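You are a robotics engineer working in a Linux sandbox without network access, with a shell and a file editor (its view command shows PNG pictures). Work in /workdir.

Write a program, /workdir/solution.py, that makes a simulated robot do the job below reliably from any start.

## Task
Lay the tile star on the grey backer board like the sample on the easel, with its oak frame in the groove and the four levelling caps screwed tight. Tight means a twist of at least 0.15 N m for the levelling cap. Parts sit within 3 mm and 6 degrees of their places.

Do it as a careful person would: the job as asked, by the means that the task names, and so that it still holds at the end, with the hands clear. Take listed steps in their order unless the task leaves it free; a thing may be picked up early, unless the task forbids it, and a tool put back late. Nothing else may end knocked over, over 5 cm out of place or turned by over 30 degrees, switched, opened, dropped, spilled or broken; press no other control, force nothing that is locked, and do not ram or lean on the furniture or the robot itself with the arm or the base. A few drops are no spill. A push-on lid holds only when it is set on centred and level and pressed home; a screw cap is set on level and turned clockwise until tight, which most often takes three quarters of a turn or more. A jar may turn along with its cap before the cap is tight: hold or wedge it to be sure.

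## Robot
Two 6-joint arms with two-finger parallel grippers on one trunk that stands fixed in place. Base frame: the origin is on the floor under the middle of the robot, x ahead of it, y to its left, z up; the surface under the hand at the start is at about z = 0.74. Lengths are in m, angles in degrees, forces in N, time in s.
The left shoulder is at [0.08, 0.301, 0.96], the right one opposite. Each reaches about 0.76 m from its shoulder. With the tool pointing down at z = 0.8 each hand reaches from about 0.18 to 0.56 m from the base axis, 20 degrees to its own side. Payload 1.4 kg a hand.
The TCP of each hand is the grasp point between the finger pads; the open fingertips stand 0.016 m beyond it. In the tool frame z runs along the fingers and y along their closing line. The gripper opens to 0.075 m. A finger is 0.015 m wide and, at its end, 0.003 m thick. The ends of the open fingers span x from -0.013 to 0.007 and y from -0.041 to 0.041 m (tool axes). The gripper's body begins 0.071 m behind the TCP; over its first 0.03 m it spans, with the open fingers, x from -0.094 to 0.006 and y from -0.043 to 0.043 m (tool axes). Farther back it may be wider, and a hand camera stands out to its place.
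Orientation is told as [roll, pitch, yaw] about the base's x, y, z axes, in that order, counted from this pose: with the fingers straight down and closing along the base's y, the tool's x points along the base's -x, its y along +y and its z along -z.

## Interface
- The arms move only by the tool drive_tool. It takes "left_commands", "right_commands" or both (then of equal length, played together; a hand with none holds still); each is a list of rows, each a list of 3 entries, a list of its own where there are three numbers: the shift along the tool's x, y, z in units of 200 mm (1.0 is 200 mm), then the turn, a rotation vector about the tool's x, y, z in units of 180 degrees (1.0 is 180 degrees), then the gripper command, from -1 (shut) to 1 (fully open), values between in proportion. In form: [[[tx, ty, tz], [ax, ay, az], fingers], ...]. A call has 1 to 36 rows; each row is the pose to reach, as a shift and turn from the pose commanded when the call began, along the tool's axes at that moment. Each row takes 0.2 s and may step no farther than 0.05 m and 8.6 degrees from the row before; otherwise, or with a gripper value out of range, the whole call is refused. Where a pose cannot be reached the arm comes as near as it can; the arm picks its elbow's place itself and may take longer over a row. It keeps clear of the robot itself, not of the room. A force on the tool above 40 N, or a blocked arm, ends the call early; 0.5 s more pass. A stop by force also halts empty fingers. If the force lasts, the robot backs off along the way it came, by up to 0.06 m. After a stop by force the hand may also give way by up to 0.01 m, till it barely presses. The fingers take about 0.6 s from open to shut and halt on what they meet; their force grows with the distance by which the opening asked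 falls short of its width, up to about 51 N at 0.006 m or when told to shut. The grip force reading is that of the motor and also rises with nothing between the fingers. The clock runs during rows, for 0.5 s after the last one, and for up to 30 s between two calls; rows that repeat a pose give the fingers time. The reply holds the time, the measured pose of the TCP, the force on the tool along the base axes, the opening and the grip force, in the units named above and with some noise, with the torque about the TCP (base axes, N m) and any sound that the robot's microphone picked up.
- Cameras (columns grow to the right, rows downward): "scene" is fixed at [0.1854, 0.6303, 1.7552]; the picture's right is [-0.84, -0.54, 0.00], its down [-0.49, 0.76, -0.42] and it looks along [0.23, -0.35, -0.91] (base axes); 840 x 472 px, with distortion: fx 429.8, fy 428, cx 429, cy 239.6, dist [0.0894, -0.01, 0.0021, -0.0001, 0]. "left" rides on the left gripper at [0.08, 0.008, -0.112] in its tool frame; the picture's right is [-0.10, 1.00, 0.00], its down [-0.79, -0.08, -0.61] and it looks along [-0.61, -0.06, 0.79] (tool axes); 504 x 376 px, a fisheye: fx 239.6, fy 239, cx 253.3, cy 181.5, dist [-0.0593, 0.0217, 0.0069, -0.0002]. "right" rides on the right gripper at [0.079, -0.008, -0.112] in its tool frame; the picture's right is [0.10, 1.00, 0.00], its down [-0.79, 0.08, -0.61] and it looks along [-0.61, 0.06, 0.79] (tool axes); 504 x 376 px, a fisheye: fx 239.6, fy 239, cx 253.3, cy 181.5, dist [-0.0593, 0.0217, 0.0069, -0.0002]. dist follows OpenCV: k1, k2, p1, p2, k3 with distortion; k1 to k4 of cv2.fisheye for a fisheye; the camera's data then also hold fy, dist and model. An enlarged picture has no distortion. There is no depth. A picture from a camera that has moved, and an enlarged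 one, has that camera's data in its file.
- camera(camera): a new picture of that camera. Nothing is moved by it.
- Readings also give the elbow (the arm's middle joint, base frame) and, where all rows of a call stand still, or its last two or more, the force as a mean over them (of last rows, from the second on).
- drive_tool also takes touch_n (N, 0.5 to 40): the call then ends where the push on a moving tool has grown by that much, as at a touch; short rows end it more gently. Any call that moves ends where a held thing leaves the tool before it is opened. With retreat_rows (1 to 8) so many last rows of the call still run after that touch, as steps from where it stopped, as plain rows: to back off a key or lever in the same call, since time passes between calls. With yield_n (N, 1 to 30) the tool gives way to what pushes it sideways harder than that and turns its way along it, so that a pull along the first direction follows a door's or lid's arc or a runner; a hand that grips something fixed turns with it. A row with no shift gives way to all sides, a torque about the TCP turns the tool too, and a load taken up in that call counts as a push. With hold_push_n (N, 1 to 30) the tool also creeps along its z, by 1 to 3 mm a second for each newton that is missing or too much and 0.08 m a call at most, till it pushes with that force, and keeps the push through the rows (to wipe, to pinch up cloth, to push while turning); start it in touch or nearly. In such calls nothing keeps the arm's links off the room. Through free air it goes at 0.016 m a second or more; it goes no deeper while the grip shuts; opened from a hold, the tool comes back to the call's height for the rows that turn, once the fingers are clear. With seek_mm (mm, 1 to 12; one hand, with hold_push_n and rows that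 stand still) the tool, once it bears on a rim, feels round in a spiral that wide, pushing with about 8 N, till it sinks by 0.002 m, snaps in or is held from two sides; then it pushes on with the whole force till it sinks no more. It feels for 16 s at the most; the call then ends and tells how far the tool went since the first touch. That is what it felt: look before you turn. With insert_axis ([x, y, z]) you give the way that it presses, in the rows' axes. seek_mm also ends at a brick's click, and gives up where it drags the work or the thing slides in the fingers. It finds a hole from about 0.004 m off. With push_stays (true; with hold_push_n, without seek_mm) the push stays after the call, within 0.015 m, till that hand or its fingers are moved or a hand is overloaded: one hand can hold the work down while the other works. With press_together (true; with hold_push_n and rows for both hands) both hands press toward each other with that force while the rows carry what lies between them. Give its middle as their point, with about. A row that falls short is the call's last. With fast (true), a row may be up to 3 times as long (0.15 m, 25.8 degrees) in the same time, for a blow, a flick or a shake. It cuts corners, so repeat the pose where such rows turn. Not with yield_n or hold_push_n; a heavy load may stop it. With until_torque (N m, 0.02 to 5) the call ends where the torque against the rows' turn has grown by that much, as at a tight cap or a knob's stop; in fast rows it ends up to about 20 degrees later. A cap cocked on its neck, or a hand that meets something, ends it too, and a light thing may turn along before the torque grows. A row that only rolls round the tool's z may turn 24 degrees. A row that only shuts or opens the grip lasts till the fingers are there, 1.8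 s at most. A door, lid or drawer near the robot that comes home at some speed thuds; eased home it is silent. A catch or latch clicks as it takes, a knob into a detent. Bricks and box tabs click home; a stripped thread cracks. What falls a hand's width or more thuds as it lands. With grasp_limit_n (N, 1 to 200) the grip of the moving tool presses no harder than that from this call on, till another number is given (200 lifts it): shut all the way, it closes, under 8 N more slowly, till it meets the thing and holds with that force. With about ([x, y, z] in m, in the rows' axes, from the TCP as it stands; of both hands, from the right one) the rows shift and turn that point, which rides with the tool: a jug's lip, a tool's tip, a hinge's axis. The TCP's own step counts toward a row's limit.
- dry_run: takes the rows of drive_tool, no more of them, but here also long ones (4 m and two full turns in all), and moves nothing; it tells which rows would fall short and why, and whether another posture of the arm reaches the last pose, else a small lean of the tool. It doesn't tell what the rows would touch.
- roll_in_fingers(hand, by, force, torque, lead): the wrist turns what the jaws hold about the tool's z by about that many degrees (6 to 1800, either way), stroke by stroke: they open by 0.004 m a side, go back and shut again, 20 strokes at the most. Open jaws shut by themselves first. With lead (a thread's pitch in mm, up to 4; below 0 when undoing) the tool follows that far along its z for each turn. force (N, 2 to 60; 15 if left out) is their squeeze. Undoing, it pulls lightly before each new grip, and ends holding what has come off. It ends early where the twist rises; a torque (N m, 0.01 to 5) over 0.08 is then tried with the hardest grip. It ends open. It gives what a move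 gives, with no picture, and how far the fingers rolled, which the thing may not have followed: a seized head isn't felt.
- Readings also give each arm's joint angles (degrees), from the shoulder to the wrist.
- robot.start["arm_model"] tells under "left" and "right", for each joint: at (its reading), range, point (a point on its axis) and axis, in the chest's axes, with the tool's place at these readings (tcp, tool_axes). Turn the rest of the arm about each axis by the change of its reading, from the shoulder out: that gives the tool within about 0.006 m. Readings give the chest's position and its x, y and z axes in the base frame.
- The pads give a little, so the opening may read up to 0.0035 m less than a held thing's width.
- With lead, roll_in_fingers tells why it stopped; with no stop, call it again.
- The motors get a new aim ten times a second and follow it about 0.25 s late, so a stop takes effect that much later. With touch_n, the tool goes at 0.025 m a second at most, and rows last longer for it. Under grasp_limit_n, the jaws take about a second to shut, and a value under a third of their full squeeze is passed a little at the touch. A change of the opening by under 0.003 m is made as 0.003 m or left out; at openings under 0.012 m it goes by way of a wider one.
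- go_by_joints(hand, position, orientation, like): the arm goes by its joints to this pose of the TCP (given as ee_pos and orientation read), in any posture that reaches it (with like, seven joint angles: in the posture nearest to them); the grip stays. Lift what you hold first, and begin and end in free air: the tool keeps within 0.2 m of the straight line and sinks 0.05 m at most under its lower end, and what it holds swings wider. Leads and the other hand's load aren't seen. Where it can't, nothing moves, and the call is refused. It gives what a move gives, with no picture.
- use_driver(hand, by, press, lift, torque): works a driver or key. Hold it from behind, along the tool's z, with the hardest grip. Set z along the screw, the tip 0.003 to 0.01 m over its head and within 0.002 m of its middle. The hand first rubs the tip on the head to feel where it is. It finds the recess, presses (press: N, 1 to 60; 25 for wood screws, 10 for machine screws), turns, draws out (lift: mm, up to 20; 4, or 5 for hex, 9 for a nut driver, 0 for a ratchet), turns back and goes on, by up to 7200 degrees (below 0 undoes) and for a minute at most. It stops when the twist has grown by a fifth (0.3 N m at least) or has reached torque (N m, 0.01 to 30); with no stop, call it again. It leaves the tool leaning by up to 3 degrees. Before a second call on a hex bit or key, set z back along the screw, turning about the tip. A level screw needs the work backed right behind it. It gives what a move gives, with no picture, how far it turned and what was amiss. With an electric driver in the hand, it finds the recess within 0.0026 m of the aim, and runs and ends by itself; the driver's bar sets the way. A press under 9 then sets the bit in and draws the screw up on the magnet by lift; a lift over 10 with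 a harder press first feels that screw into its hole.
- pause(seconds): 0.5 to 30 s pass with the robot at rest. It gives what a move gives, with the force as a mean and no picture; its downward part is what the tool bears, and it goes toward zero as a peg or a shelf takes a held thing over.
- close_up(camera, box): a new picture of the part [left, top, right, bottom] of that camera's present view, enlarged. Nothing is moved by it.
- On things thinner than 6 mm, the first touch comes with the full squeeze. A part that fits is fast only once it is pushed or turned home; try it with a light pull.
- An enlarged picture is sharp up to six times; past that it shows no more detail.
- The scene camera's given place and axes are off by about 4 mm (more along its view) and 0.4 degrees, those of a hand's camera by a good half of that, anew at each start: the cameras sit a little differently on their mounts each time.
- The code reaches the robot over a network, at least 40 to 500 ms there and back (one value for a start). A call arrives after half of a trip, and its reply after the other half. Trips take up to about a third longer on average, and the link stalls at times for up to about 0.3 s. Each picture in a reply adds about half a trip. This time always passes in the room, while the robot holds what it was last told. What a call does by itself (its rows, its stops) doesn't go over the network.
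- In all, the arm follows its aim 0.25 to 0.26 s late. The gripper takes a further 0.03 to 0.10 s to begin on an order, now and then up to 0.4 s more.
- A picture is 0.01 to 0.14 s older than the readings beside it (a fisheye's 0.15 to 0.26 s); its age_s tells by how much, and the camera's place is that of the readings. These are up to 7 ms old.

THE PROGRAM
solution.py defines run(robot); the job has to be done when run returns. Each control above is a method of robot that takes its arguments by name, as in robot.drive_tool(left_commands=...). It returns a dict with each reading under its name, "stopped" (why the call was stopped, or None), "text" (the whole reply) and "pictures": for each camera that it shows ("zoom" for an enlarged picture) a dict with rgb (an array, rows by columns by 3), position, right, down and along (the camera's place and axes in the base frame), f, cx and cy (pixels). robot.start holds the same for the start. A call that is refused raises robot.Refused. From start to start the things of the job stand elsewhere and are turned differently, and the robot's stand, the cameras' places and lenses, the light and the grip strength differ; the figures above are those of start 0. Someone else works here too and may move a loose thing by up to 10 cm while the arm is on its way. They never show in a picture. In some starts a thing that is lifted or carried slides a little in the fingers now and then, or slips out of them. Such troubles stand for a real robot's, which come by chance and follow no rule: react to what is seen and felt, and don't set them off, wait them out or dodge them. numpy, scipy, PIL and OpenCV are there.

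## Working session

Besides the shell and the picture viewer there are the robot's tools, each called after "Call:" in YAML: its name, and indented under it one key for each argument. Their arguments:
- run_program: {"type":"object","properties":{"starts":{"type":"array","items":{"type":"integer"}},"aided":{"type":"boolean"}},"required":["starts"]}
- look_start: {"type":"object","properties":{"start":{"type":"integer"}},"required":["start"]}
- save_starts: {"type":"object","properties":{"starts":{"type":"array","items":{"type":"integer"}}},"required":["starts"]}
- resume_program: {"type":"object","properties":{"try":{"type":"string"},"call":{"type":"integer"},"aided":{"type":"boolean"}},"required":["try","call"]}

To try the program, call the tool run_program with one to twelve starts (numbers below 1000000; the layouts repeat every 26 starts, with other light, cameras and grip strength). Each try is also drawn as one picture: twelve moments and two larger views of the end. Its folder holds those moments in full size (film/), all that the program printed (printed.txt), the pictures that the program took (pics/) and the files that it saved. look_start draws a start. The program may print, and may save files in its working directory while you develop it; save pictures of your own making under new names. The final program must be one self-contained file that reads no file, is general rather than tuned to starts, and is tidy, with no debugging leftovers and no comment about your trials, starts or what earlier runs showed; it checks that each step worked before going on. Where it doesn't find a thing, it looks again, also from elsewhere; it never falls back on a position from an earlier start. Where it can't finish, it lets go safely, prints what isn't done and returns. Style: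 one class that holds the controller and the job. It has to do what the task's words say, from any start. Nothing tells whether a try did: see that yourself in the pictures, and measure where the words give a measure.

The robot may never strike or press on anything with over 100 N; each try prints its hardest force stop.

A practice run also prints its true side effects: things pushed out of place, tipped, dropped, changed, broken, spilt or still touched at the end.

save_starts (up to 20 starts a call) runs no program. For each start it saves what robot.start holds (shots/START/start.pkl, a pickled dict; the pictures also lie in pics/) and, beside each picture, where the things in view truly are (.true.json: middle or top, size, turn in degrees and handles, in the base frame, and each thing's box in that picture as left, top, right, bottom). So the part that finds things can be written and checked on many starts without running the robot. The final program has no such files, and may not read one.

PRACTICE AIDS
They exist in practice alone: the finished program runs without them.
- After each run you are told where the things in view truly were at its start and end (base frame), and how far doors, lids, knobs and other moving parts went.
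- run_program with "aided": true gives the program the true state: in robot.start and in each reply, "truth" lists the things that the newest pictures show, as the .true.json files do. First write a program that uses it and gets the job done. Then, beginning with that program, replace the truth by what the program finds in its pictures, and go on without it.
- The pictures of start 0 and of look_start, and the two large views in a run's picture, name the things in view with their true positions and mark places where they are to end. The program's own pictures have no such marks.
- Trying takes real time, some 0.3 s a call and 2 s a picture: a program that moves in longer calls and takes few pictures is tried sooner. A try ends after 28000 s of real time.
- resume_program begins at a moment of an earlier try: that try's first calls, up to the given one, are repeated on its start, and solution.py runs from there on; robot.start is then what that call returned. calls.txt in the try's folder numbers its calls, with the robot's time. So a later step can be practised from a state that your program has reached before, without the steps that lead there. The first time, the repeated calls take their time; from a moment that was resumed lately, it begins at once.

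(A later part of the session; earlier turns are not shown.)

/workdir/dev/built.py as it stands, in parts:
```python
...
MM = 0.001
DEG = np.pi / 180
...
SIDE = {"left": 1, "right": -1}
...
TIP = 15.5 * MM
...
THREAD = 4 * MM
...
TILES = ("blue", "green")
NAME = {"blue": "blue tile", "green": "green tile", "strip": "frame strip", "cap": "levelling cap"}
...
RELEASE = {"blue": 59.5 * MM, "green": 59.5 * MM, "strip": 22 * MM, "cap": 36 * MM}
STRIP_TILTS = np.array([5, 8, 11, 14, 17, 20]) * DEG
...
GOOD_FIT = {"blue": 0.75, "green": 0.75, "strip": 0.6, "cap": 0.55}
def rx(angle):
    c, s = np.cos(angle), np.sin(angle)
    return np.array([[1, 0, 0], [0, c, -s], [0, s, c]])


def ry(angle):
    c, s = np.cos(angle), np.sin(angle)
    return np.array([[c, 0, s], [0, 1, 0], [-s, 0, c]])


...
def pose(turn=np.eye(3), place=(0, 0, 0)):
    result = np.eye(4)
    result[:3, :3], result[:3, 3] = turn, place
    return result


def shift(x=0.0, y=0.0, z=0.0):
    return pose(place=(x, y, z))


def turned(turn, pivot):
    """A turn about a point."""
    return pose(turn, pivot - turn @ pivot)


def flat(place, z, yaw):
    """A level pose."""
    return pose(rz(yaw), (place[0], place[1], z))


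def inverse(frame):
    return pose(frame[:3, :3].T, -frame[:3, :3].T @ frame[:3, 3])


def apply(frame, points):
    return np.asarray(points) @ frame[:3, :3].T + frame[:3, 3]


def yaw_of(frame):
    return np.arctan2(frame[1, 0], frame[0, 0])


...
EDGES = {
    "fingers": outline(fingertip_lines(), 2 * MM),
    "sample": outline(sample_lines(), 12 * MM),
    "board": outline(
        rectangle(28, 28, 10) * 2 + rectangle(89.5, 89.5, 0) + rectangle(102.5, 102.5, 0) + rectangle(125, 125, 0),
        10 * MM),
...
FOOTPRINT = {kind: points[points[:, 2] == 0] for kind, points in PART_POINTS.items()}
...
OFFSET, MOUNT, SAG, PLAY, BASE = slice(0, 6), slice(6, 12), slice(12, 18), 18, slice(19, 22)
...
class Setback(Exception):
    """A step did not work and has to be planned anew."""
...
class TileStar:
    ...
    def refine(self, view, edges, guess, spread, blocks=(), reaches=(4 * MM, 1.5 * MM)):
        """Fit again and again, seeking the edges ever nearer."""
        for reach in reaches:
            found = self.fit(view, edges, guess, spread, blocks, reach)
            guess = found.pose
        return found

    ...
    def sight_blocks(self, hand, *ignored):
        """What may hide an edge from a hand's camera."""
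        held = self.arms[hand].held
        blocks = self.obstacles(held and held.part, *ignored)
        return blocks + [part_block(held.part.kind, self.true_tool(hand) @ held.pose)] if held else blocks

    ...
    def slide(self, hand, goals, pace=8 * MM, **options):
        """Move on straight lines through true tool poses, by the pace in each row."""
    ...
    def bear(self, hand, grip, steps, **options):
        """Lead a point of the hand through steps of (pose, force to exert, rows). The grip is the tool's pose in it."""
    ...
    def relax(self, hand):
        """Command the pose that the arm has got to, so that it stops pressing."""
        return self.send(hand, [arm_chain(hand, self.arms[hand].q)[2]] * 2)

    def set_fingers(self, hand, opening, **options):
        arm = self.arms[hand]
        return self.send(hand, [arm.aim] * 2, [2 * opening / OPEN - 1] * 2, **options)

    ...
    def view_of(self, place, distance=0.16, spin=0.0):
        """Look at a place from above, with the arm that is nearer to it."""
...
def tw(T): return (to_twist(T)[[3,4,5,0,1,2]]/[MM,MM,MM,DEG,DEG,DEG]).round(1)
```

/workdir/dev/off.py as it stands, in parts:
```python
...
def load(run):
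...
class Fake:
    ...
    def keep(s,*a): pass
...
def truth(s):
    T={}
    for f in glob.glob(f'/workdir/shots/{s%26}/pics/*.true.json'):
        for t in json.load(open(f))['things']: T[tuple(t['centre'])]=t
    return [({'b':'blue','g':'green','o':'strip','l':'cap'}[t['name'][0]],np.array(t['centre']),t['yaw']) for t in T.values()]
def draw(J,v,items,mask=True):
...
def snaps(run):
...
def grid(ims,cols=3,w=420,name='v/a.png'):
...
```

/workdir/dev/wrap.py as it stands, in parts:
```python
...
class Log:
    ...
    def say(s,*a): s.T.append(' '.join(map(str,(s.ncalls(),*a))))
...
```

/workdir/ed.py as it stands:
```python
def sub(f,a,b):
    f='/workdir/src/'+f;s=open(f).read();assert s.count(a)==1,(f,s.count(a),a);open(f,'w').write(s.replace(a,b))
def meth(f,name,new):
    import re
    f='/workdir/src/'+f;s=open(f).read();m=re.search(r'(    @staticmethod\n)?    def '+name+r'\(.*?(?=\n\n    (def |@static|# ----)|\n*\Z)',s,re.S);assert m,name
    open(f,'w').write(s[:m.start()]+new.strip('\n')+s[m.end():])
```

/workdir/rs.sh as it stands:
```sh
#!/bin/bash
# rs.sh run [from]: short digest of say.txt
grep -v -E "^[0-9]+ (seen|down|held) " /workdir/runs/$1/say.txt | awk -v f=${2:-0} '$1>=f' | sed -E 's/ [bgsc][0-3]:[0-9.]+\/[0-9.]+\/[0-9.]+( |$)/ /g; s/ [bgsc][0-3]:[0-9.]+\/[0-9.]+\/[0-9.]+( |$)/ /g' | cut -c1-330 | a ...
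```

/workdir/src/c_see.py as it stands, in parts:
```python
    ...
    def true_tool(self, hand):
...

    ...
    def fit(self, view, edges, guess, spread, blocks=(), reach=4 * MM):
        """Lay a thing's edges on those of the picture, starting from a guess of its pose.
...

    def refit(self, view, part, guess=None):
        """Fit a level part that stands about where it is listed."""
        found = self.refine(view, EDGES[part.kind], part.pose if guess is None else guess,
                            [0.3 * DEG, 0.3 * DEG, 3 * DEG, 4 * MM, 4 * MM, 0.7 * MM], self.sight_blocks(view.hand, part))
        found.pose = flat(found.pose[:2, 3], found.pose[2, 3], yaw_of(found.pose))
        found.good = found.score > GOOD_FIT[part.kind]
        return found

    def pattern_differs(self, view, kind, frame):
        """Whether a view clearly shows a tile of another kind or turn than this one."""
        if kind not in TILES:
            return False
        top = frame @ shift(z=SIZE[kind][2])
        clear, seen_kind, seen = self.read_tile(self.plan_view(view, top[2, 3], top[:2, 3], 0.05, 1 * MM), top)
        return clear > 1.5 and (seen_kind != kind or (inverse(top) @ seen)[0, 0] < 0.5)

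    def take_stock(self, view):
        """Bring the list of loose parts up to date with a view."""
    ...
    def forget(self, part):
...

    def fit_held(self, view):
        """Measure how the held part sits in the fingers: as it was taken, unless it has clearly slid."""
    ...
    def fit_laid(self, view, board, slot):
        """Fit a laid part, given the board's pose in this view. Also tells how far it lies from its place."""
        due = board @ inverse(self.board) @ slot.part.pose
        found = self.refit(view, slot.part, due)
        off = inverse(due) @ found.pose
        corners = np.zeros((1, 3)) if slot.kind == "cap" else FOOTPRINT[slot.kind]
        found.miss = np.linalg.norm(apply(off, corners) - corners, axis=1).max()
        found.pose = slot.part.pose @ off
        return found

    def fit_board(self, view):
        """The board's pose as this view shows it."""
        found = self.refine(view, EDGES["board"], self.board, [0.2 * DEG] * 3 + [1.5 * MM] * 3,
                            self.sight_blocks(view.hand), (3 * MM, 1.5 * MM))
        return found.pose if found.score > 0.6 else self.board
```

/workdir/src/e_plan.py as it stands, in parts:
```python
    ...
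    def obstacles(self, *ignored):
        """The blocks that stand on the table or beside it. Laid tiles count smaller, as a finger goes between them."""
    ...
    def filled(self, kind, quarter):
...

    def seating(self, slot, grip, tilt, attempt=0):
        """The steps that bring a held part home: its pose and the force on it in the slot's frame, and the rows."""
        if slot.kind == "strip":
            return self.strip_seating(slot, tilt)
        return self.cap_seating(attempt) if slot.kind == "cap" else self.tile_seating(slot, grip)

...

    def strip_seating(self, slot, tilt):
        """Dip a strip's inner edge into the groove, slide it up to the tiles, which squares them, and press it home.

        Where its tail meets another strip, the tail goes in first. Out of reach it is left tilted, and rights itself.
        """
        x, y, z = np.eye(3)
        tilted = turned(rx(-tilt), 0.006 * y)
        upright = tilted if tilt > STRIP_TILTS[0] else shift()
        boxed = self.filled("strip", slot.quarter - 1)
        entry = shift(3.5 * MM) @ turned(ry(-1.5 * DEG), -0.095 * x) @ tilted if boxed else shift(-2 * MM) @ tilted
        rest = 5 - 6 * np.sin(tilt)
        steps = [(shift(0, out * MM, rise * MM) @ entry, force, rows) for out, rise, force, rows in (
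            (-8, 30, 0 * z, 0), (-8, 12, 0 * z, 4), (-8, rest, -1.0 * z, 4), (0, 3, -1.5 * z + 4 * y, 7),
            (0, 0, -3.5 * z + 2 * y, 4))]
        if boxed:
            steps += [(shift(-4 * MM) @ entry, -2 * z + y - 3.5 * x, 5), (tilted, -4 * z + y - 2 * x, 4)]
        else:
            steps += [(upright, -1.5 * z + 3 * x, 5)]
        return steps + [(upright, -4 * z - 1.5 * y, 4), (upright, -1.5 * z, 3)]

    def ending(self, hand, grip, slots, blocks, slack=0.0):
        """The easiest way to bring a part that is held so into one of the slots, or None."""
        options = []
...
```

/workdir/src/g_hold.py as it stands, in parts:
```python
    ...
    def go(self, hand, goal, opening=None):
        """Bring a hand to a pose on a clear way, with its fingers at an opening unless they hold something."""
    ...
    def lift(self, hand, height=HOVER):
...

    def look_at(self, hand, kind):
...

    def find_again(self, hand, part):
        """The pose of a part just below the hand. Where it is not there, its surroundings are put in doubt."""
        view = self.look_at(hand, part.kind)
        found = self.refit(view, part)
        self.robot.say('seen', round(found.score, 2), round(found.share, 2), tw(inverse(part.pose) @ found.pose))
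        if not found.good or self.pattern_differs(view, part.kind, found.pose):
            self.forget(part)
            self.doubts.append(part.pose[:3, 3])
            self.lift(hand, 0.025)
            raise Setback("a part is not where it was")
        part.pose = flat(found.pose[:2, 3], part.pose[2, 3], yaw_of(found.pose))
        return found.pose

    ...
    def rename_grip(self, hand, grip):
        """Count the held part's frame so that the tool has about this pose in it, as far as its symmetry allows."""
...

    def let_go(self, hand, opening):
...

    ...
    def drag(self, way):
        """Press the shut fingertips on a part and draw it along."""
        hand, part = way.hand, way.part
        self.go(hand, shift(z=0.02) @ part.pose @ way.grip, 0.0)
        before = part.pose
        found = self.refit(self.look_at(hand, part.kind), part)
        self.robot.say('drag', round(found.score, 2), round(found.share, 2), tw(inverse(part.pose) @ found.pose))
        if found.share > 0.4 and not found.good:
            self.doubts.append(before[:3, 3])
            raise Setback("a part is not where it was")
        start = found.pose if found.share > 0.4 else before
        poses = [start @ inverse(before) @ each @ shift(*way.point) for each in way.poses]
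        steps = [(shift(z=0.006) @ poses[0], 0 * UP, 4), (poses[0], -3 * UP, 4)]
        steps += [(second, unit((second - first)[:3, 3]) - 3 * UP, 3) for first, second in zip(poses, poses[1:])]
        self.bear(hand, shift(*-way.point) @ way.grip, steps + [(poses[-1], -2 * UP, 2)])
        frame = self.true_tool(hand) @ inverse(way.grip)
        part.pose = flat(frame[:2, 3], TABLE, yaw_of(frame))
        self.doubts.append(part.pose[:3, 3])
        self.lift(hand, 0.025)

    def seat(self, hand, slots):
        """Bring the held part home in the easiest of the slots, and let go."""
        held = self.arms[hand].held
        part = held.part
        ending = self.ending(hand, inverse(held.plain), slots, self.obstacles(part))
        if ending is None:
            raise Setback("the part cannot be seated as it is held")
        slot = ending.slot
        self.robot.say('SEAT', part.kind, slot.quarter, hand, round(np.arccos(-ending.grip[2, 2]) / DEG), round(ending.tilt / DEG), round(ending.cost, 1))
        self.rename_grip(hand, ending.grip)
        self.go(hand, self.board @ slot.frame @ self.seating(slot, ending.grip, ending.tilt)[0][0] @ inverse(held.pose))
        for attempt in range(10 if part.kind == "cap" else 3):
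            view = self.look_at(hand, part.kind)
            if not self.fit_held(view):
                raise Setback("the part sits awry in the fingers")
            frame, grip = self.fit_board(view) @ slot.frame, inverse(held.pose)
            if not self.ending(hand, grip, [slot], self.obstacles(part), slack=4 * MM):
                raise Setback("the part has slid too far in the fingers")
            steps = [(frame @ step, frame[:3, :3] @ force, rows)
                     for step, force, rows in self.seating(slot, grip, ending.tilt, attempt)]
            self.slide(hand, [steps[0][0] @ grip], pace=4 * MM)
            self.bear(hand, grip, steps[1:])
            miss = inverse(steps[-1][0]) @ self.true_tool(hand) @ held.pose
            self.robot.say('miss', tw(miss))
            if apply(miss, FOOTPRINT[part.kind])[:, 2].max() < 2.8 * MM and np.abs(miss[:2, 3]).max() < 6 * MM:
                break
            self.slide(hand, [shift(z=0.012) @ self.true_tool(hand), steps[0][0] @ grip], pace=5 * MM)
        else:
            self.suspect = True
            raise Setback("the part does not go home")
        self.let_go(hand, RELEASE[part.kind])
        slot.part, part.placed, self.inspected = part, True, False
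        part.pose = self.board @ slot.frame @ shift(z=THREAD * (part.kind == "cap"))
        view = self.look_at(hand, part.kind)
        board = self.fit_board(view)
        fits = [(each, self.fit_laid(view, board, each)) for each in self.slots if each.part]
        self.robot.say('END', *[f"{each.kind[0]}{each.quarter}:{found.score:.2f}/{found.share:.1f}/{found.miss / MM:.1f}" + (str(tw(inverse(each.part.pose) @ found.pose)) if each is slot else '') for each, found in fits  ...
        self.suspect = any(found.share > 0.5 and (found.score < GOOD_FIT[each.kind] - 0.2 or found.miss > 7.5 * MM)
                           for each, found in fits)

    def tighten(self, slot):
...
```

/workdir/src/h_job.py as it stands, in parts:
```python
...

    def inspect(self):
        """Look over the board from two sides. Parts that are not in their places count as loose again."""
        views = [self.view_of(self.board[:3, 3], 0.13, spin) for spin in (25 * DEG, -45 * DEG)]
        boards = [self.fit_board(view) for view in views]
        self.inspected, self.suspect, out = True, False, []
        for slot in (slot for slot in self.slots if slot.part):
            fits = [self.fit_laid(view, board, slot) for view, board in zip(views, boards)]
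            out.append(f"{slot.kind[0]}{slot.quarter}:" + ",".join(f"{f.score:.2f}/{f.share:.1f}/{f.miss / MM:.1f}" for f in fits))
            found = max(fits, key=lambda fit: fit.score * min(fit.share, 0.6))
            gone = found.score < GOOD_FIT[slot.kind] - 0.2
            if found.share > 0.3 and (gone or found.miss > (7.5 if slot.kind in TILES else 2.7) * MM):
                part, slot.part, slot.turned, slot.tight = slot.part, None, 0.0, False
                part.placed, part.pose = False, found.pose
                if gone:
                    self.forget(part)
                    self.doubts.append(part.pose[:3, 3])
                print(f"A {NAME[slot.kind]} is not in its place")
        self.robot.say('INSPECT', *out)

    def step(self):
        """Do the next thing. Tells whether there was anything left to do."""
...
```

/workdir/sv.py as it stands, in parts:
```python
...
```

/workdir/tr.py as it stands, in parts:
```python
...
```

```bash
cd /workdir; ./rs.sh 022_start12 | cut -c1-420; ./rs.sh 022_start4 | cut -c1-420; grep -E "seen" runs/022_start4/say.txt
```

```text
64 SEAT blue 3 right 0 0 1.3 | miss [-3.5 -2.1 0.8 -0.2 0.5 0.2] | END b3:0.97/1.0/2.6[ 2.4 -0. -0.7 0.2 -0.1 -0.2]
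78 SEAT blue 2 left 10 0 1.3 | miss [-1.1 -2.8 0.8 -0.4 0.1 0.2] | END b2:0.93/1.0/2.6[ 2.2 -0.5 0.2 -0.1 0.1 -0.5]
91 SEAT blue 1 left 20 0 1.3 | miss [-0.6 0.2 -0.1 0.3 -0. 0.1] | END b1:0.98/1.0/2.3[ 1.8 -0.7 -0.5 -0.1 0.1 -0.4]
105 SEAT blue 0 right 20 0 1.5 | miss [-0.5 2.2 -0.5 0.1 -0.2 -0.1] | END b0:0.98/1.0/2.9[ 2.1 0.3 -0.6 -0.2 -0.3 -0.9]
118 SEAT green 2 right 0 0 1.2 | miss [ 0.2 0.3 -0.4 0.2 -0.3 -0.1] | END g2:0.92/1.0/3.3[-0.7 3.1 -0.2 0.2 0. -0.1]
131 SEAT green 1 right 10 0 1.2 | miss [ 1. 1.8 -1. 0.3 0. 0.3] | END g1:0.95/1.0/3.2[-0. 2.9 -0.5 -0.5 0.7 0.1]
144 SEAT green 3 right 36 0 1.2 | miss [ 2. 0.7 -0.8 0.1 -0.1 -0.3] | END g3:0.95/1.0/3.5[ 3.1 0.9 -0.5 0.4 -0.1 -0.3]
151 STAGE green [ 0.63 -0.23] [ 0.42 -0.29] 3.8
168 SEAT green 0 right 28 0 1.4 | miss [ 0.2 2.3 -1.7 0.2 -0.2 0.4] | END g0:0.98/1.0/3.5[ 0.1 3.3 -0.5 -0.4 -0.3 0.3]
182 SEAT strip 0 left 36 8 1.2 | miss [-1.3 -2.2 1.7 -0.3 0.6 0.4] | miss [-1.7 -1.7 2.4 -0.2 0.7 0.4] | miss [-4.8 -2. 2.3 -0.3 1.2 0.4]
195 !! Setback: the part does not go home
205 INSPECT b0:0.99/1.0/0.6,0.95/1.0/1.1 b1:0.98/1.0/3.6,0.97/1.0/3.6 b2:0.95/1.0/2.7,0.95/1.0/2.6 b3:0.97/1.0/2.4,0.97/1.0/2.7 g0:0.98/0.8/3.7,0.91/0.6/3.9 g1:0.93/1.0/3.2,0.95/0.8/2.8 g2:0.97/1.0/3.0,0.97/1.0/3.7 g3:0.95/0.8/3.2,0.94/1.0/3.4
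212 SEAT strip 0 left 36 8 1.2 | miss [-2.7 -1.7 1.5 -0.3 0.8 0.3] | miss [-2.3 -1.5 1.8 -0.1 0.7 0.4] | miss [-3. -1.6 2. -0.2 0.7 0.4]
225 !! Setback: the part does not go home
235 INSPECT b0:0.97/1.0/0.7,0.92/1.0/1.4 b1:0.98/1.0/3.6,0.97/1.0/3.6 b2:0.95/1.0/2.7,0.95/1.0/2.9 b3:0.96/1.0/2.5,0.96/1.0/2.6 g0:0.98/0.8/3.9,0.91/0.6/4.0 g1:0.93/1.0/3.1,0.96/0.8/3.0 g2:0.97/1.0/3.0,0.97/1.0/3.6 g3:0.96/0.8/3.1,0.94/1.0/3.3
242 SEAT strip 0 left 36 8 1.2 | miss [ 1.3 -1.7 2.1 -0.1 0.2 0.2] | END b3:0.94/0.9/2.2 s0:0.90/0.9/1.0[-0.6 -0.2 0.2 -0.3 0.4 -0.1]
256 SEAT strip 3 right 10 5 2.0 | miss [ 0.3 -0.7 0.2 0.2 -0.1 -0. ] | END b3:0.94/1.0/1.0 s0:0.86/0.6/1.5 s3:0.89/1.0/1.0[ 0.9 -0. -0.2 -0.1 -0.2 0.1]
269 SEAT strip 2 right 20 5 0.7 | miss [ 1.2 0.1 1.2 0.2 -0.4 -0.2] | END b3:0.98/0.8/1.2 s2:0.89/0.9/1.4[ 0.4 0.3 0.6 0.1 -0.4 -0. ]
284 SEAT strip 1 left 20 5 1.8 | miss [ 0.3 0.1 1.2 0.2 -0.2 0.1] | END b3:0.99/0.9/0.6 s1:0.84/0.9/1.7[-0.9 -0.5 1.2 -0.1 -0.1 0.1]
296 INSPECT b0:0.98/1.0/0.7,0.94/1.0/0.9 b1:0.98/1.0/0.9,0.97/1.0/0.8 b2:0.97/1.0/1.0,0.96/1.0/0.9 b3:0.97/1.0/0.6,0.98/1.0/0.9 g0:0.82/0.8/0.4,0.96/0.7/0.7 g1:0.97/1.0/1.4,0.86/0.8/0.8 g2:0.94/1.0/0.9,0.95/1.0/0.7 g3:0.93/0.8/0.3,0.95/1.0/0.9 s0:0.88/0.5/2.1,0.91/0.5/1.3 s1:0.76/0.6/1.6,0.87/0.5/1.3 s2:0.96/1.0/0.8,0.81/0.9/1.2
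302 SEAT cap 3 right 10 0 0.1 | miss [-0.9 1.5 7.7 0.5 0. 0.3] | miss [-1.8 2. 7.4 0.5 0.6 0.1] | miss [ 0.8 -0.1 -0.3 -0.2 -0.2 0.4] | END b3:0.98/0.9/0.6 s0:0.84/0.5/2.2 c3:0.88/1.0/0.6[ 0. -0.3 0.6 0.5 -0.2 -0. ] | stop 29 1425 0.0232 | stop 3 1428 0.0249
387 SEAT cap 0 right 20 0 0.1 | miss [ 3. 1.2 9. 0.3 -0.8 0.3] | miss [-1.7 -0.1 1. 0.1 0.1 0.8] | END g1:0.97/0.5/1.6 c0:0.86/1.0/1.9[-1.4 -0.2 1.2 -0.3 -0.2 0. ] | stop 28 1427 0.0232 | stop 3 1430 0.0249
469 SEAT cap 1 left 10 0 0.1 | miss [ 0.5 0.2 0.5 -0.1 0.3 0.1] | END g0:0.91/0.6/1.4 c0:0.84/1.0/1.2 c1:0.84/1.0/1.1[ 0.6 -0. 1. 0. -0.1 0. ] | stop 42 1444 0.0238 | stop 3 1448 0.0232
546 SEAT cap 2 left 36 0 0.0 | miss [ 2.6 -0.8 -0.2 -0. -0.4 0.2] | END s2:0.85/0.7/3.2 c2:0.86/1.0/2.2[ 0.6 -1.7 1.2 0.1 0.2 0. ] | stop 40 1439 0.0235 | stop 3 1442 0.0235
622 !! A levelling cap is not in its place
622 INSPECT b0:0.99/0.6/0.8,0.97/0.7/2.2 b1:0.97/0.7/0.8,0.98/0.6/3.4 b2:0.99/0.7/0.6,0.98/0.7/2.7 b3:0.98/0.7/0.5,0.99/0.7/2.4 g0:0.80/0.6/0.5,0.95/0.5/3.2 g1:0.95/0.9/1.0,0.89/0.7/3.6 g2:0.94/0.9/0.8,0.96/0.9/2.5 g3:0.94/0.6/0.4,0.95/0.9/1.8 s0:0.87/0.4/1.4,0.90/0.5/2.5 s1:0.86/0.5/1.3,0.96/0.4/4.4 s2:0.96/1.0/0.6,0.92/0.7/1.7
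622 CLEAR cap [ 0.43 -0.01] [0.43 0.44]
630 STOP stopped in row 10 (left hand): the force on the tool passed its limit at 40 N (the readings are from after the stop); the commanded pose is now the measured one []
630 !! Setback: the hand did not get there
632 STOP stopped in row 12 (left hand): the force on the tool passed its limit at 40 N (the readings are from after the stop); the commanded pose is now the measured one []
632 !! Setback: the hand did not get there
634 !! Setback: a part slipped out of the fingers
682 !! Not finished: a levelling cap was not found

64 SEAT strip 0 right 42 20 4.4 | miss [-0.3 -4.8 -0.9 -1.3 0.1 0.1] | END s0:0.46/0.9/3.4[-0.1 2.5 0.8 -0.4 -0.1 0.5]
77 SEAT blue 2 right 0 0 1.5 | miss [-0.1 0.4 -0.5 0. -0.2 -0.1] | END b2:0.94/1.0/2.5[ 1.9 1. -0.1 0.1 0.1 0.6]
89 !! Setback: a part is not where it was
96 !! Setback: a part is not where it was
103 !! Setback: a part is not where it was
113 SEAT blue 3 right 36 0 1.2 | miss [-2.8 -0.6 0.3 -0.1 0.2 0.3] | END b3:0.97/1.0/2.3[ 2.2 0. -0.2 -0. -0.2 -0.3]
124 !! A frame strip is not in its place
124 INSPECT b2:0.98/1.0/2.2,0.97/1.0/2.2 b3:0.97/1.0/2.9,0.96/1.0/1.9 s0:0.88/0.4/2.7,0.70/0.6/3.4
124 CLEAR strip [ 0.68 -0.08] [ 0.41 -0.49]
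127 !! Setback: a part is not where it was
135 SEAT strip 0 right 42 20 4.4 | miss [ 3.8 -13.7 -1. -3.5 0.5 0.6] | miss [ -1.2 -15.4 -3.6 -3.9 1.2 0.2] | miss [ 1.2 -14.7 -2. -4. 0.9 0.4]
149 !! Setback: the part does not go home
158 INSPECT b2:0.98/1.0/2.1,0.97/1.0/2.2 b3:0.96/1.0/2.7,0.94/1.0/1.9
164 SEAT strip 0 right 42 20 4.4 | miss [ 4.9 -15.2 4.5 -3.6 -0.4 0.2] | miss [ 7.3 -12.5 10.3 -2.5 -0.7 0.4] | miss [11. -9.9 12.3 -2.2 -1.3 0.5]
178 !! Setback: the part does not go home
188 INSPECT b2:0.98/1.0/2.2,0.97/1.0/2.1 b3:0.96/1.0/2.9,0.95/1.0/2.0
194 SEAT strip 0 right 42 20 4.4 | miss [ 8.5 -12.2 10.9 -2.7 -0.8 0.6] | miss [ 9.5 -12.6 11.1 -2.9 -1.1 0.7] | miss [ 8.6 -12.9 11. -3. -0.8 0.6]
207 !! Setback: the part does not go home
207 !! Not finished: too much went wrong
60 seen 0.78 1.0 [ 0.7  0.3 -0.8  0.   0.  -0.2]
73 seen 0.97 1.0 [-0.1 -0.5  2.7  0.   0.   0.1]
88 seen 0.42 1.0 [-1.7 -9.8  4.4  0.   0.   0.4]
95 seen 0.41 1.0 [-3.7 -9.   4.7  0.   0.   0.1]
102 seen 0.42 1.0 [-3.  -9.5  4.7  0.   0.   0. ]
109 seen 0.97 1.0 [-3.   2.1  3.8  0.   0.   0. ]
126 seen 0.4 0.94 [-5.5  1.7  0.   0.1 -0.1 -0.5]
131 seen 0.81 1.0 [ 0.5 -3.6  2.6  0.   0.  -0.2]
154 seen 0.67 1.0 [-0.1 -2.8  1.9  0.   0.  -1.8]
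160 seen 0.73 1.0 [ 3.1 -0.4  2.   0.   0.  -0.1]
184 seen 0.79 1.0 [-0.9 -0.3  3.9  0.   0.  -0.3]
190 seen 0.8 1.0 [-0.1 -0.7  3.4  0.   0.  -0. ]
```

```bash
cd /workdir
export OMP_NUM_THREADS=1; python3 tr.py 022_start4 66 70 strip 0; python3 sv.py 022_start4 66 71 88 95 122 124
```

```text
67 drive [ -1.5  -2.9  33.1 -20.   -0.1  -0.2] F [-1.   9.8 -0.6] open 0.0107 49.9 None
68 drive [  0.8  -2.1   1.2 -21.3   0.   -0. ] F [-0.8  1.9  1.4] open 0.0107 49.7 None
69 drive [  0.2   2.9  -4.8 -20.5   0.1  -0.1] F [0.  0.4 0.2] open 0.0217 0.1 None
70 drive [  0.3   4.1  27.3 -20.1   0.1  -0. ] F [ 0.1 -1.1 -0.7] open 0.0217 0.0 None
```

View /workdir/v/a.png

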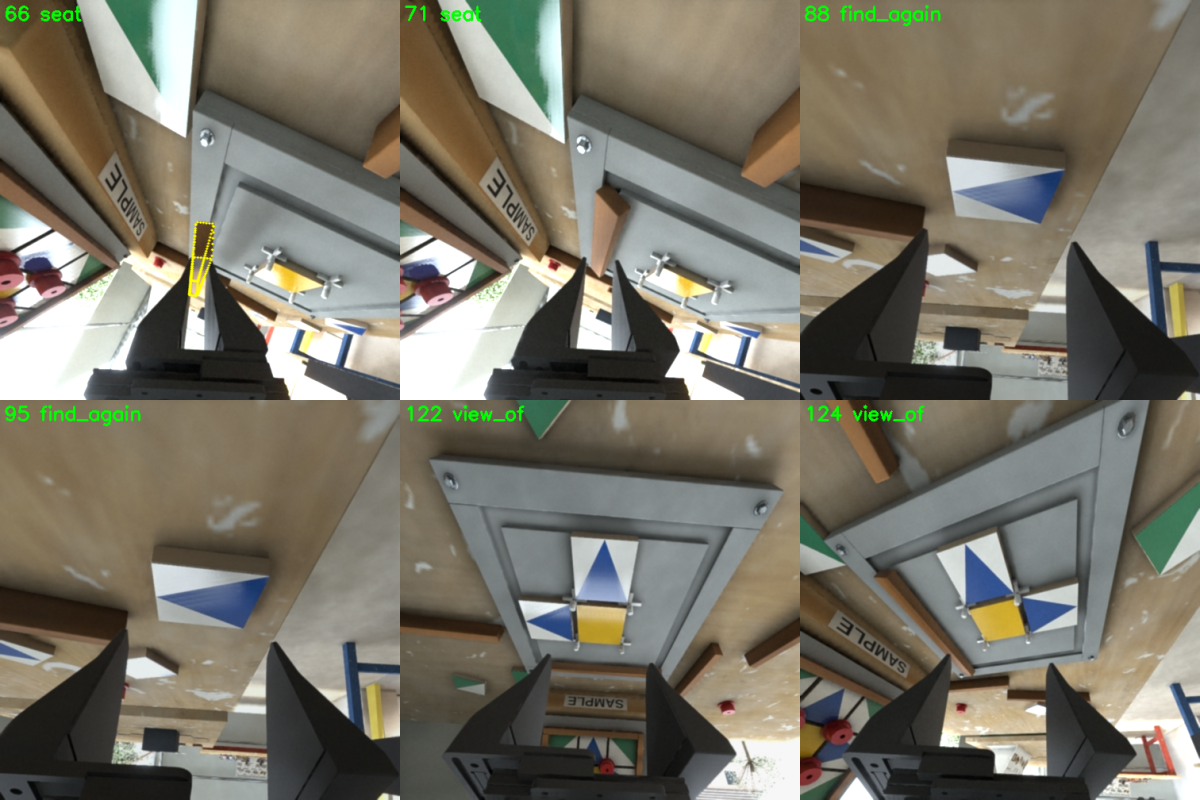

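```bash
cd /workdir && cat > t30.py <<'EOF'
from dev.off import *
run=sys.argv[1];get,idx=snaps(run);np.set_printoptions(precision=2)
K=pickle.load(open(f'runs/{run}/keep.pkl','rb'));S=pickle.loads(K[min(K)][1])
for h,a in S['arms'].items(): print(h,a.error[OFFSET]/DEG,a.error[MOUNT][:3]/DEG,a.error[MOUNT][3:]/MM,a.error[BASE]/MM)
print(S['board'][:3,3]*1e3,yaw_of(S['board'])/DEG)
for k,(c,fn) in enumerate(idx):
    if c>min(K): break
    J,v=get(k)
    for h in SIDE: J.arms[h].error=S['arms'][h].error
    f=J.refine(v,EDGES['board'],S['board'],[2*DEG]*3+[8*MM]*3,reaches=(8*MM,3*MM))
    print(c,fn,v.hand,np.round(v.q/DEG),round(f.score,2),round(f.share,2),tw(inverse(S['board'])@f.pose))
T=truth(int(run.split('start')[1]))
for p in S['parts']:
    t=min((t for t in T if t[0]==p.kind),key=lambda t:np.linalg.norm(t[1][:2]-p.pose[:2,3]));print(p.kind,p.pose[:2,3]*1e3,(p.pose[:2,3]-t[1][:2])*1e3)
for c in (88,109):
    k=[i for i,x in enumerate(idx) if x[0]==c][0];J,v=get(k);print(v.hand,np.round(v.q/DEG))
EOF
OMP_NUM_THREADS=1 python3 t30.py 022_start4
```

```text
left [ 0.32 -1.96  0.84  0.09 -0.95  0.61] [ 0.07 -0.13  0.13] [ 1.01  0.82 -1.43] [13.23  3.   -3.77]
right [-0.24 -2.09  1.87 -3.16  1.54 -1.46] [-0.03 -0.06 -0.26] [-1.65  1.85  0.81] [ 2.86 -3.   -1.25]
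[578.47 -87.84 756.5 ] 0.024695451753446188
6 find_board left [-31.  50.  40.  81.  -0.   1.] 0.86 0.84 [-0.2 -0.1  0.8 -0.2  0.1 -0.2]
8 find_board left [-46.  55.  47.  55.  21.  39.] 0.89 0.92 [ 0.6  0.   0.6 -0.1  0.2 -0. ]
10 find_board left [-37.  65.  36.  59.   6.  60.] 0.93 0.91 [-0.2 -0.9 -0.7  0.1  0.3 -0.1]
12 find_board left [-47.  53.  57.  44.  21.   6.] 0.9 0.95 [-0.2 -0.4  0.9 -0.2  0.2 -0.1]
14 find_board left [-39.  47.  58.  49.  -0. -25.] 0.87 0.95 [-0.1  0.9  1.3 -0.4  0.2 -0.1]
16 find_board left [-24.  64.  46.  50. -41. -61.] 0.78 0.96 [-0.2  0.2 -0.8 -0.1  0.2  0.1]
18 find_board left [-31.  67.  36.  53. -16.   0.] 0.85 0.91 [-0.1 -0.2  0.1 -0.1  0.3  0.1]
19 find_board left [-31.  67.  36.  53. -16.   0.] 0.85 0.41 [ 0.4 -0.6 -0.2 -0.2  0.2  0.1]
21 find_easel left [-37.  32.  84.  11.  17.  11.] 0.9 0.63 [-0.8  1.2  1.6 -0.1  0.4  0.2]
23 get_ready left [-26.  19.  85.  79.   1.   0.] 0.84 0.22 [-3.3  0.9  4.8 -0.4  0.1 -0.6]
25 get_ready left [-18.  35.  70.  53.   1.  -0.] 0.83 0.85 [ 0.2  0.3 -0.6 -0.1  0.  -0.1]
27 get_ready left [10. 35. 70. 53.  1. -1.] 0.0 0.0 [0. 0. 0. 0. 0. 0.]
29 get_ready left [39. 36. 69. 53.  1. -1.] 0.0 0.0 [0. 0. 0. 0. 0. 0.]
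31 get_ready left [25. 19. 85. 79.  1. -1.] 0.0 0.0 [0. 0. 0. 0. 0. 0.]
34 find_board right [31. 49. 41. 81. -0. -1.] 0.95 0.94 [-0.1 -0.3  0.5  0.5  0.1  0.1]
36 find_board right [ 25.  53.  46.  73. -10. -35.] 0.95 0.91 [ 0.6 -0.4  0.3  0.2  0.1  0. ]
38 find_board right [ 18.  43.  76.  46.  -1. -56.] 0.94 0.9 [ 0.2  0.  -0.1  0.2  0.2 -0. ]
40 find_board right [ 34.  33.  92.  32. -22.  -6.] 0.93 0.93 [-0.6  0.6  0.2  0.5  0.1  0.1]
42 find_board right [28. 51. 47. 72. -7. 22.] 0.96 0.93 [-0.1 -0.   0.1  0.4  0.1  0.1]
44 find_board right [20. 60. 43. 72. 12. 57.] 0.95 0.81 [ 0.3  0.3 -0.2  0.2  0.1  0.1]
46 find_board right [15. 56. 55. 58. 15.  4.] 0.96 0.86 [-0.1  0.5 -0.3  0.   0.1  0. ]
47 find_board right [15. 56. 55. 58. 15.  4.] 0.91 0.39 [ 0.4  1.  -0.6  0.2  0.1  0.1]
49 get_ready right [26. 20. 84. 82. -1.  1.] 0.97 0.48 [-1.4 -2.4  1.1  0.4  0.2  0.2]
51 get_ready right [18. 37. 68. 57. -2.  1.] 0.96 0.96 [-0.8 -1.1 -0.   0.2  0.1  0. ]
53 get_ready right [-10.  37.  68.  56.  -1.   1.] 0.96 0.31 [ 0.2 -0.9 -3.7 -0.3  0.4  0. ]
55 get_ready right [-38.  37.  68.  56.  -2.   1.] 0.0 0.0 [0. 0. 0. 0. 0. 0.]
57 get_ready right [-24.  20.  84.  81.  -1.   1.] 0.96 0.47 [-3.2 -2.  -6.7 -0.8  0.3  0.1]
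blue [396.38 161.68] [12.38  2.68]
blue [463.56 292.67] [13.56  2.67]
cap [521.55 394.68] [13.55  1.68]
green [ 402.05 -131.68] [13.05  0.32]
blue [579.06 263.3 ] [13.06  2.3 ]
strip [544.01 171.11] [13.01  2.11]
blue [408.05  25.1 ] [13.05  2.1 ]
strip [709.34  77.43] [13.34  2.43]
cap [789.69 207.78] [9.69 2.78]
cap [ 386.25 -216.22] [11.25 -1.22]
cap [ 419.85 -284.58] [11.85 -0.58]
strip [ 537.56 -364.94] [12.56  0.06]
strip [ 608.92 -325.56] [11.92 -0.56]
green [ 769.79 -354.16] [11.79  0.84]
green [ 733.47 -221.55] [11.47  0.45]
green [ 655.   -539.23] [12.   -0.23]
right [51. 56. 68. 27. 18. 30.]
right [51. 57. 68. 27. 18. 30.]
```

```bash
cd /workdir && cat > t31.py <<'EOF'
from dev.off import *
run=sys.argv[1];get,idx=snaps(run);np.set_printoptions(precision=1);ims=[]
for k,(c,fn) in enumerate(idx):
    if c<int(sys.argv[2]) or c>int(sys.argv[3]) or fn=='find_again': continue
    J,v=get(k);f=J.refine(v,EDGES['board'],J.board,[0.2*DEG]*3+[1.5*MM]*3,J.sight_blocks(v.hand),(3*MM,1.5*MM))
    E=np.concatenate([EDGES['board']]+[np.stack([apply(s.frame,EDGES[s.kind][::2,0]),*(EDGES[s.kind][::2,j]@s.frame[:3,:3].T for j in (1,2,3))],1) for s in J.slots if s.part and s.kind in TILES])
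    g=J.refine(v,E,J.board,[0.2*DEG]*3+[1.5*MM]*3,J.sight_blocks(v.hand),(3*MM,1.5*MM))
    print(c,fn,v.hand,round(f.score,2),round(f.share,2),tw(inverse(J.board)@f.pose),round(g.score,2),tw(inverse(J.board)@g.pose))
    if c in map(int,sys.argv[4:]): ims+=[draw(J,v,[(EDGES['board'],f.pose,'')]),draw(J,v,[(E,g.pose,'')])]
grid(ims,2,560)
EOF
OMP_NUM_THREADS=1 python3 t31.py 022_start12 284 622 622
```

```text
286 seat left 0.9 0.32 [-0.2  0.  -0.5 -0.1 -0.1 -0.1] 0.88 [-0.3 -0.1 -0.2  0.2  0.  -0.1]
291 seat left 0.91 0.3 [-0.8 -0.8  0.  -0.1 -0.1 -0.1] 0.91 [-1.  -0.9  0.2  0.1  0.1 -0.1]
294 view_of right 0.8 0.62 [0.7 1.1 0.1 0.3 0.2 0.1] 0.85 [ 0.7  1.1 -0.   0.3  0.2  0.1]
296 view_of right 0.85 0.62 [0.  1.4 0.4 0.4 0.2 0.2] 0.87 [-0.   1.4  0.3  0.5  0.3  0.1]
304 seat right 0.78 0.29 [-0.5  1.9 -0.4 -0.1  0.1 -0. ] 0.83 [-0.5  1.9 -0.3  0.2  0.2 -0. ]
308 seat right 0.8 0.29 [-0.8  2.  -0.2  0.   0.2  0. ] 0.84 [-0.8  2.  -0.1  0.3  0.2 -0. ]
312 seat right 0.82 0.27 [-0.6  1.8 -0.1 -0.   0.1  0.1] 0.84 [-0.7  1.8  0.1  0.3  0.2 -0. ]
317 seat right 0.79 0.34 [0.4 1.6 0.3 0.2 0.5 0.1] 0.83 [0.4 1.7 0.3 0.2 0.4 0. ]
319 tighten right 0.76 0.37 [-0.6  0.7 -0.3  0.2 -0.2  0.1] 0.83 [-0.6  0.7  0.4  0.4  0.3  0.1]
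389 seat right 0.9 0.16 [-0.7  1.5 -0.7 -0.   0.2 -0.1] 0.81 [-1.   1.3  0.1  0.4  0.3 -0.2]
393 seat right 0.89 0.16 [-0.4  0.7 -0.8 -0.   0.2 -0.1] 0.83 [-0.6  0.6 -0.1  0.3  0.3 -0.3]
398 seat right 0.74 0.24 [-0.1  1.6  0.6  0.3  0.2  0.1] 0.77 [-0.1  1.5  0.7  0.3  0.2 -0.1]
400 tighten right 0.78 0.3 [0.4 2.2 0.5 0.4 0.5 0.2] 0.82 [-0.1  2.1  0.5  0.5  0.3  0. ]
471 seat left 0.84 0.15 [-1.  -0.6 -0.4 -0.4 -0.4 -0.1] 0.8 [-0.6 -0.9  0.  -0.   0.3 -0.2]
476 seat left 0.75 0.27 [-0.3 -0.6  0.8 -0.1 -0.  -0.1] 0.76 [-0.4 -0.9  0.9 -0.1  0.  -0.3]
478 tighten left 0.86 0.22 [-0.3 -0.4 -0.4 -0.1  0.1 -0. ] 0.82 [-0.2 -0.6 -0.7  0.1  0.1 -0. ]
548 seat left 0.96 0.11 [-1.4  0.5 -0.3 -0.   0.3  0. ] 0.85 [-1.2  0.2 -0.4  0.1  0.3  0. ]
553 seat left 0.84 0.09 [-2.3 -1.1 -0.   0.1  0.2  0.1] 0.86 [-2.2 -1.3 -0.1  0.   0.3 -0.1]
556 tighten right 0.78 0.19 [-0.9  1.1  0.5  0.1  0.1  0.2] 0.82 [-1.   1.2  0.5  0.5  0.3  0.2]
620 view_of right 0.75 0.55 [0.4 0.2 0.1 0.1 0.1 0. ] 0.82 [ 0.4  0.1 -0.   0.1  0.1 -0. ]
622 view_of right 0.63 0.53 [-0.5 -0.5 -0.5 -0.2  0.2  0.2] 0.86 [-0.5  1.7  0.4  0.5  0.3  0.2]
```

View /workdir/v/a.png

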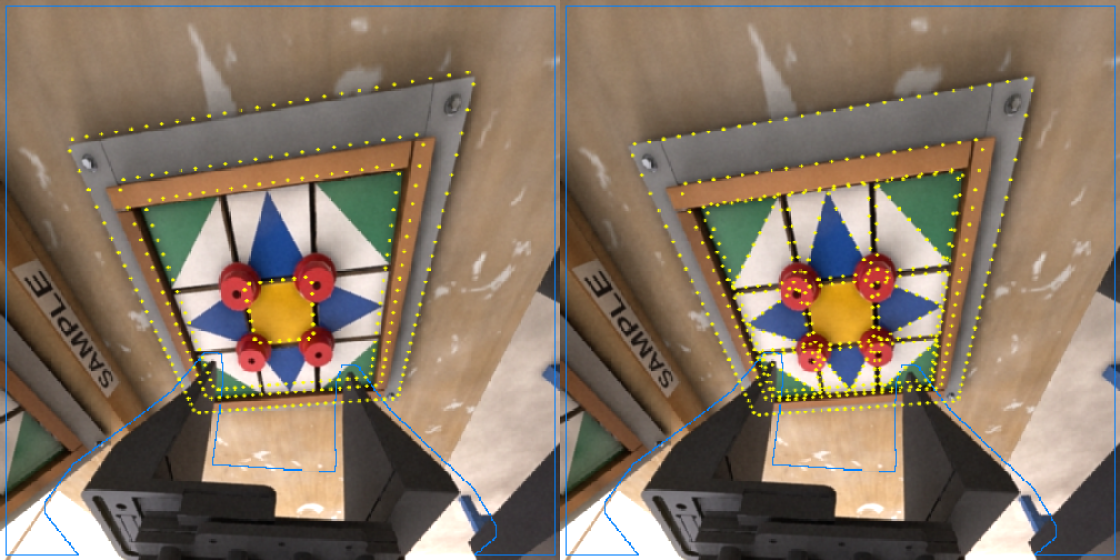

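```bash
cd /workdir && python3 - <<'EOF'
from ed import *
meth('c_see.py','fit_board','''
    def fit_board(self, view):
        """The board's pose as this view shows it. Once they are framed, the tiles count as part of it."""
        edges = [EDGES["board"]]
        if all(self.filled("strip", quarter) for quarter in range(4)):
            edges += [EDGES[slot.kind][::2] @ slot.frame[:3, :3].T + np.outer([1, 0, 0, 0], slot.frame[:3, 3])
                      for slot in self.slots if slot.part and slot.kind in TILES]
        found = self.refine(view, np.concatenate(edges), self.board, [0.25 * DEG] * 3 + [2 * MM] * 3,
                            self.sight_blocks(view.hand), (4 * MM, 1.5 * MM))
        self.robot.say('board', round(found.score, 2), round(found.share, 2), tw(inverse(self.board) @ found.pose))
        return found.pose if found.score > 0.6 else self.board
''')
meth('c_see.py','refit','''
    def refit(self, view, part, guess=None):
        """Fit a level part that stands about where it is listed."""
        found = self.refine(view, EDGES[part.kind], part.pose if guess is None else guess,
                            [0.3 * DEG, 0.3 * DEG, 3 * DEG, 4 * MM, 4 * MM, 0.7 * MM], self.sight_blocks(view.hand, part))
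        found.pose = flat(found.pose[:2, 3], found.pose[2, 3], yaw_of(found.pose))
        found.good = found.score > GOOD_FIT[part.kind]
        return found

    def seek(self, view, part):
        """Fit a level part, also where it stands, or the camera does, up to a centimetre from where it is thought."""
        fits = [self.refit(view, part)]
        if fits[0].score < GOOD_FIT[part.kind] + 0.15:
            fits += [self.refit(view, part, shift(*np.array(offset) * MM) @ part.pose)
                     for offset in product((-6, 0, 6), (-6, 0, 6), (-3, 3))]
        return self.refit(view, part, max(fits, key=lambda found: found.score * min(found.share, 0.6)).pose)
''')
sub('g_hold.py','''        found = self.refit(view, part)
        self.robot.say('seen\'''','''        found = self.seek(view, part)
        self.robot.say('seen\'''')
sub('g_hold.py','found = self.refit(self.look_at(hand, part.kind), part)','found = self.seek(self.look_at(hand, part.kind), part)')
sub('c_see.py','''                found = self.refit(view, part)
                if found.share > 0.7''','''                found = self.seek(view, part)
                if found.share > 0.7''')
meth('e_plan.py','strip_seating','''
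    def strip_seating(self, slot, tilt):
        """Dip a strip's inner edge into the groove, slide it up to the tiles, which squares them, and press it home.

        Where its tail meets another strip, the tail goes in first. Where reach is short it stays tilted.
        The last step pulls outward, which only a strip in the groove withstands.
        """
        x, y, z = np.eye(3)
        tilted = turned(rx(-tilt), 0.006 * y)
        upright = tilted if tilt > STRIP_TILTS[0] else shift()
        boxed = self.filled("strip", slot.quarter - 1)
        entry = shift(3.5 * MM) @ turned(ry(-1.5 * DEG), -0.095 * x) @ tilted if boxed else shift(-2 * MM) @ tilted
        aside, rest = (-8, 5 - 6 * np.sin(tilt)) if self.filled("blue", slot.quarter) else (-3, 4)
        steps = [(shift(0, out * MM, rise * MM) @ entry, force, rows) for out, rise, force, rows in (
            (aside, 30, 0 * z, 0), (aside, 12, 0 * z, 4), (aside, rest, -1.0 * z, 4), (0, 3, -1.5 * z + 4 * y, 7),
            (0, 0, -3.5 * z + 2 * y, 4))]
        if boxed:
            steps += [(shift(-4 * MM) @ entry, -2 * z + y - 3.5 * x, 5), (tilted, -4 * z + y - 2 * x, 4)]
        else:
            steps += [(upright, -1.5 * z + 3 * x, 5), (upright, -4 * z + y + x, 4)]
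        return steps + [(upright, -4 * z - y, 4), (upright, -1.5 * z - 3 * y, 5)]
''')
meth('g_hold.py','seat','''
    def seat(self, hand, slots):
        """Bring the held part home in the easiest of the slots, and let go."""
        held = self.arms[hand].held
        part = held.part
        ending = self.ending(hand, inverse(held.plain), slots, self.obstacles(part))
        if ending is None:
            raise Setback("the part cannot be seated as it is held")
        slot = ending.slot
        self.robot.say('SEAT', part.kind, slot.quarter, hand, round(np.arccos(-ending.grip[2, 2]) / DEG), round(ending.tilt / DEG), round(ending.cost, 1))
        self.rename_grip(hand, ending.grip)
        self.go(hand, self.board @ slot.frame @ self.seating(slot, ending.grip, ending.tilt)[0][0] @ inverse(held.pose))
        for attempt in range(10 if part.kind == "cap" else 3):
            view = self.look_at(hand, part.kind)
            if not self.fit_held(view):
                raise Setback("the part sits awry in the fingers")
            frame, grip = self.fit_board(view) @ slot.frame, inverse(held.pose)
            if not self.ending(hand, grip, [slot], self.obstacles(part), slack=4 * MM):
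                raise Setback("the part has slid too far in the fingers")
            steps = [(frame @ step, frame[:3, :3] @ force, rows)
                     for step, force, rows in self.seating(slot, grip, ending.tilt, attempt)]
            self.slide(hand, [steps[0][0] @ grip], pace=4 * MM)
            self.bear(hand, grip, steps[1:])
            miss = inverse(steps[-1][0]) @ self.true_tool(hand) @ held.pose
            self.robot.say('miss', tw(miss))
            if self.is_home(part.kind, miss):
                break
            self.slide(hand, [shift(z=0.012) @ self.true_tool(hand), steps[0][0] @ grip], pace=5 * MM)
        else:
            self.suspect = True
            raise Setback("the part does not go home")
        if part.kind == "strip":
            self.relax(hand)
        if ending.tilt > STRIP_TILTS[1]:
            self.stand_up(hand, frame, ending.tilt)
        else:
            self.let_go(hand, RELEASE[part.kind])
        slot.part, part.placed, self.inspected = part, True, False
        part.pose = self.board @ slot.frame @ shift(z=THREAD * (part.kind == "cap"))
        view = self.look_at(hand, part.kind)
        board = self.fit_board(view)
        fits = [(each, self.fit_laid(view, board, each)) for each in self.slots if each.part and not each.tight]
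        self.robot.say('END', *[f"{each.kind[0]}{each.quarter}:{found.score:.2f}/{found.share:.1f}/{found.miss / MM:.1f}" + (str(tw(inverse(each.part.pose) @ found.pose)) if each is slot else '') for each, found in fits if found.share > 0.5 or each is slot])
        self.suspect = any(found.share > 0.5 and not found.in_place for _, found in fits)

    @staticmethod
    def is_home(kind, miss):
        """Whether a part that misses its last step by this much has gone home."""
        gone = apply(miss, FOOTPRINT[kind]) - FOOTPRINT[kind]
        if kind == "strip":
            return gone[:, 2].mean() < 3.2 * MM and gone[:, 2].max() < 4.5 * MM and np.abs(gone[:, 1]).max() < 8 * MM
        return gone[:, 2].max() < 2.8 * MM and np.abs(miss[:2, 3]).max() < 6 * MM

    def stand_up(self, hand, frame, tilt):
        """Let go of a strip that leans in the groove, and push it upright with the inner finger."""
        self.arms[hand].held = None
        self.set_fingers(hand, 19 * MM)
        tool = shift(*frame[:3, 1] * -0.02 * np.sin(tilt)) @ self.true_tool(hand)
        pivot = apply(tool, [0, 0, TIP])
        self.slide(hand, [turned(Rotation.from_rotvec(frame[:3, 0] * -2 * DEG).as_matrix(), pivot) @ tool], pace=1.5 * MM)
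        self.lift(hand)
''')
sub('c_see.py','''        found.pose = slot.part.pose @ off
''','''        found.pose = slot.part.pose @ off
        found.there = found.score > GOOD_FIT[slot.kind] - (0.2 if slot.kind in TILES else 0.0)
        found.in_place = found.there and found.miss < (7.5 if slot.kind in TILES else 4.5) * MM
''')
meth('h_job.py','inspect','''
    def inspect(self):
        """Look over the board from two sides. Parts that are not in their places count as loose again."""
        views = [self.view_of(self.board[:3, 3], 0.13, spin) for spin in (25 * DEG, -45 * DEG)]
        boards = [self.fit_board(view) for view in views]
        self.inspected, self.suspect, out = True, False, []
        for slot in (slot for slot in self.slots if slot.part and not slot.tight):
            fits = [self.fit_laid(view, board, slot) for view, board in zip(views, boards)]
            out.append(f"{slot.kind[0]}{slot.quarter}:" + ",".join(f"{f.score:.2f}/{f.share:.1f}/{f.miss / MM:.1f}" for f in fits))
            fits = [found for found in fits if found.share > 0.3]
            if fits and not any(found.in_place for found in fits):
                found = max(fits, key=lambda fit: fit.score)
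                part, slot.part, slot.turned = slot.part, None, 0.0
                part.placed, part.pose = False, found.pose
                if not found.there:
                    self.forget(part)
                    self.doubts.append(part.pose[:3, 3])
                print(f"A {NAME[slot.kind]} is not in its place")
        self.robot.say('INSPECT', *out)
''')
EOF
sed -i 's/(seen|down|held)/(seen|down|held|board)/' rs.sh; ./build.sh dev/all.py
```

```text
(no output)
```

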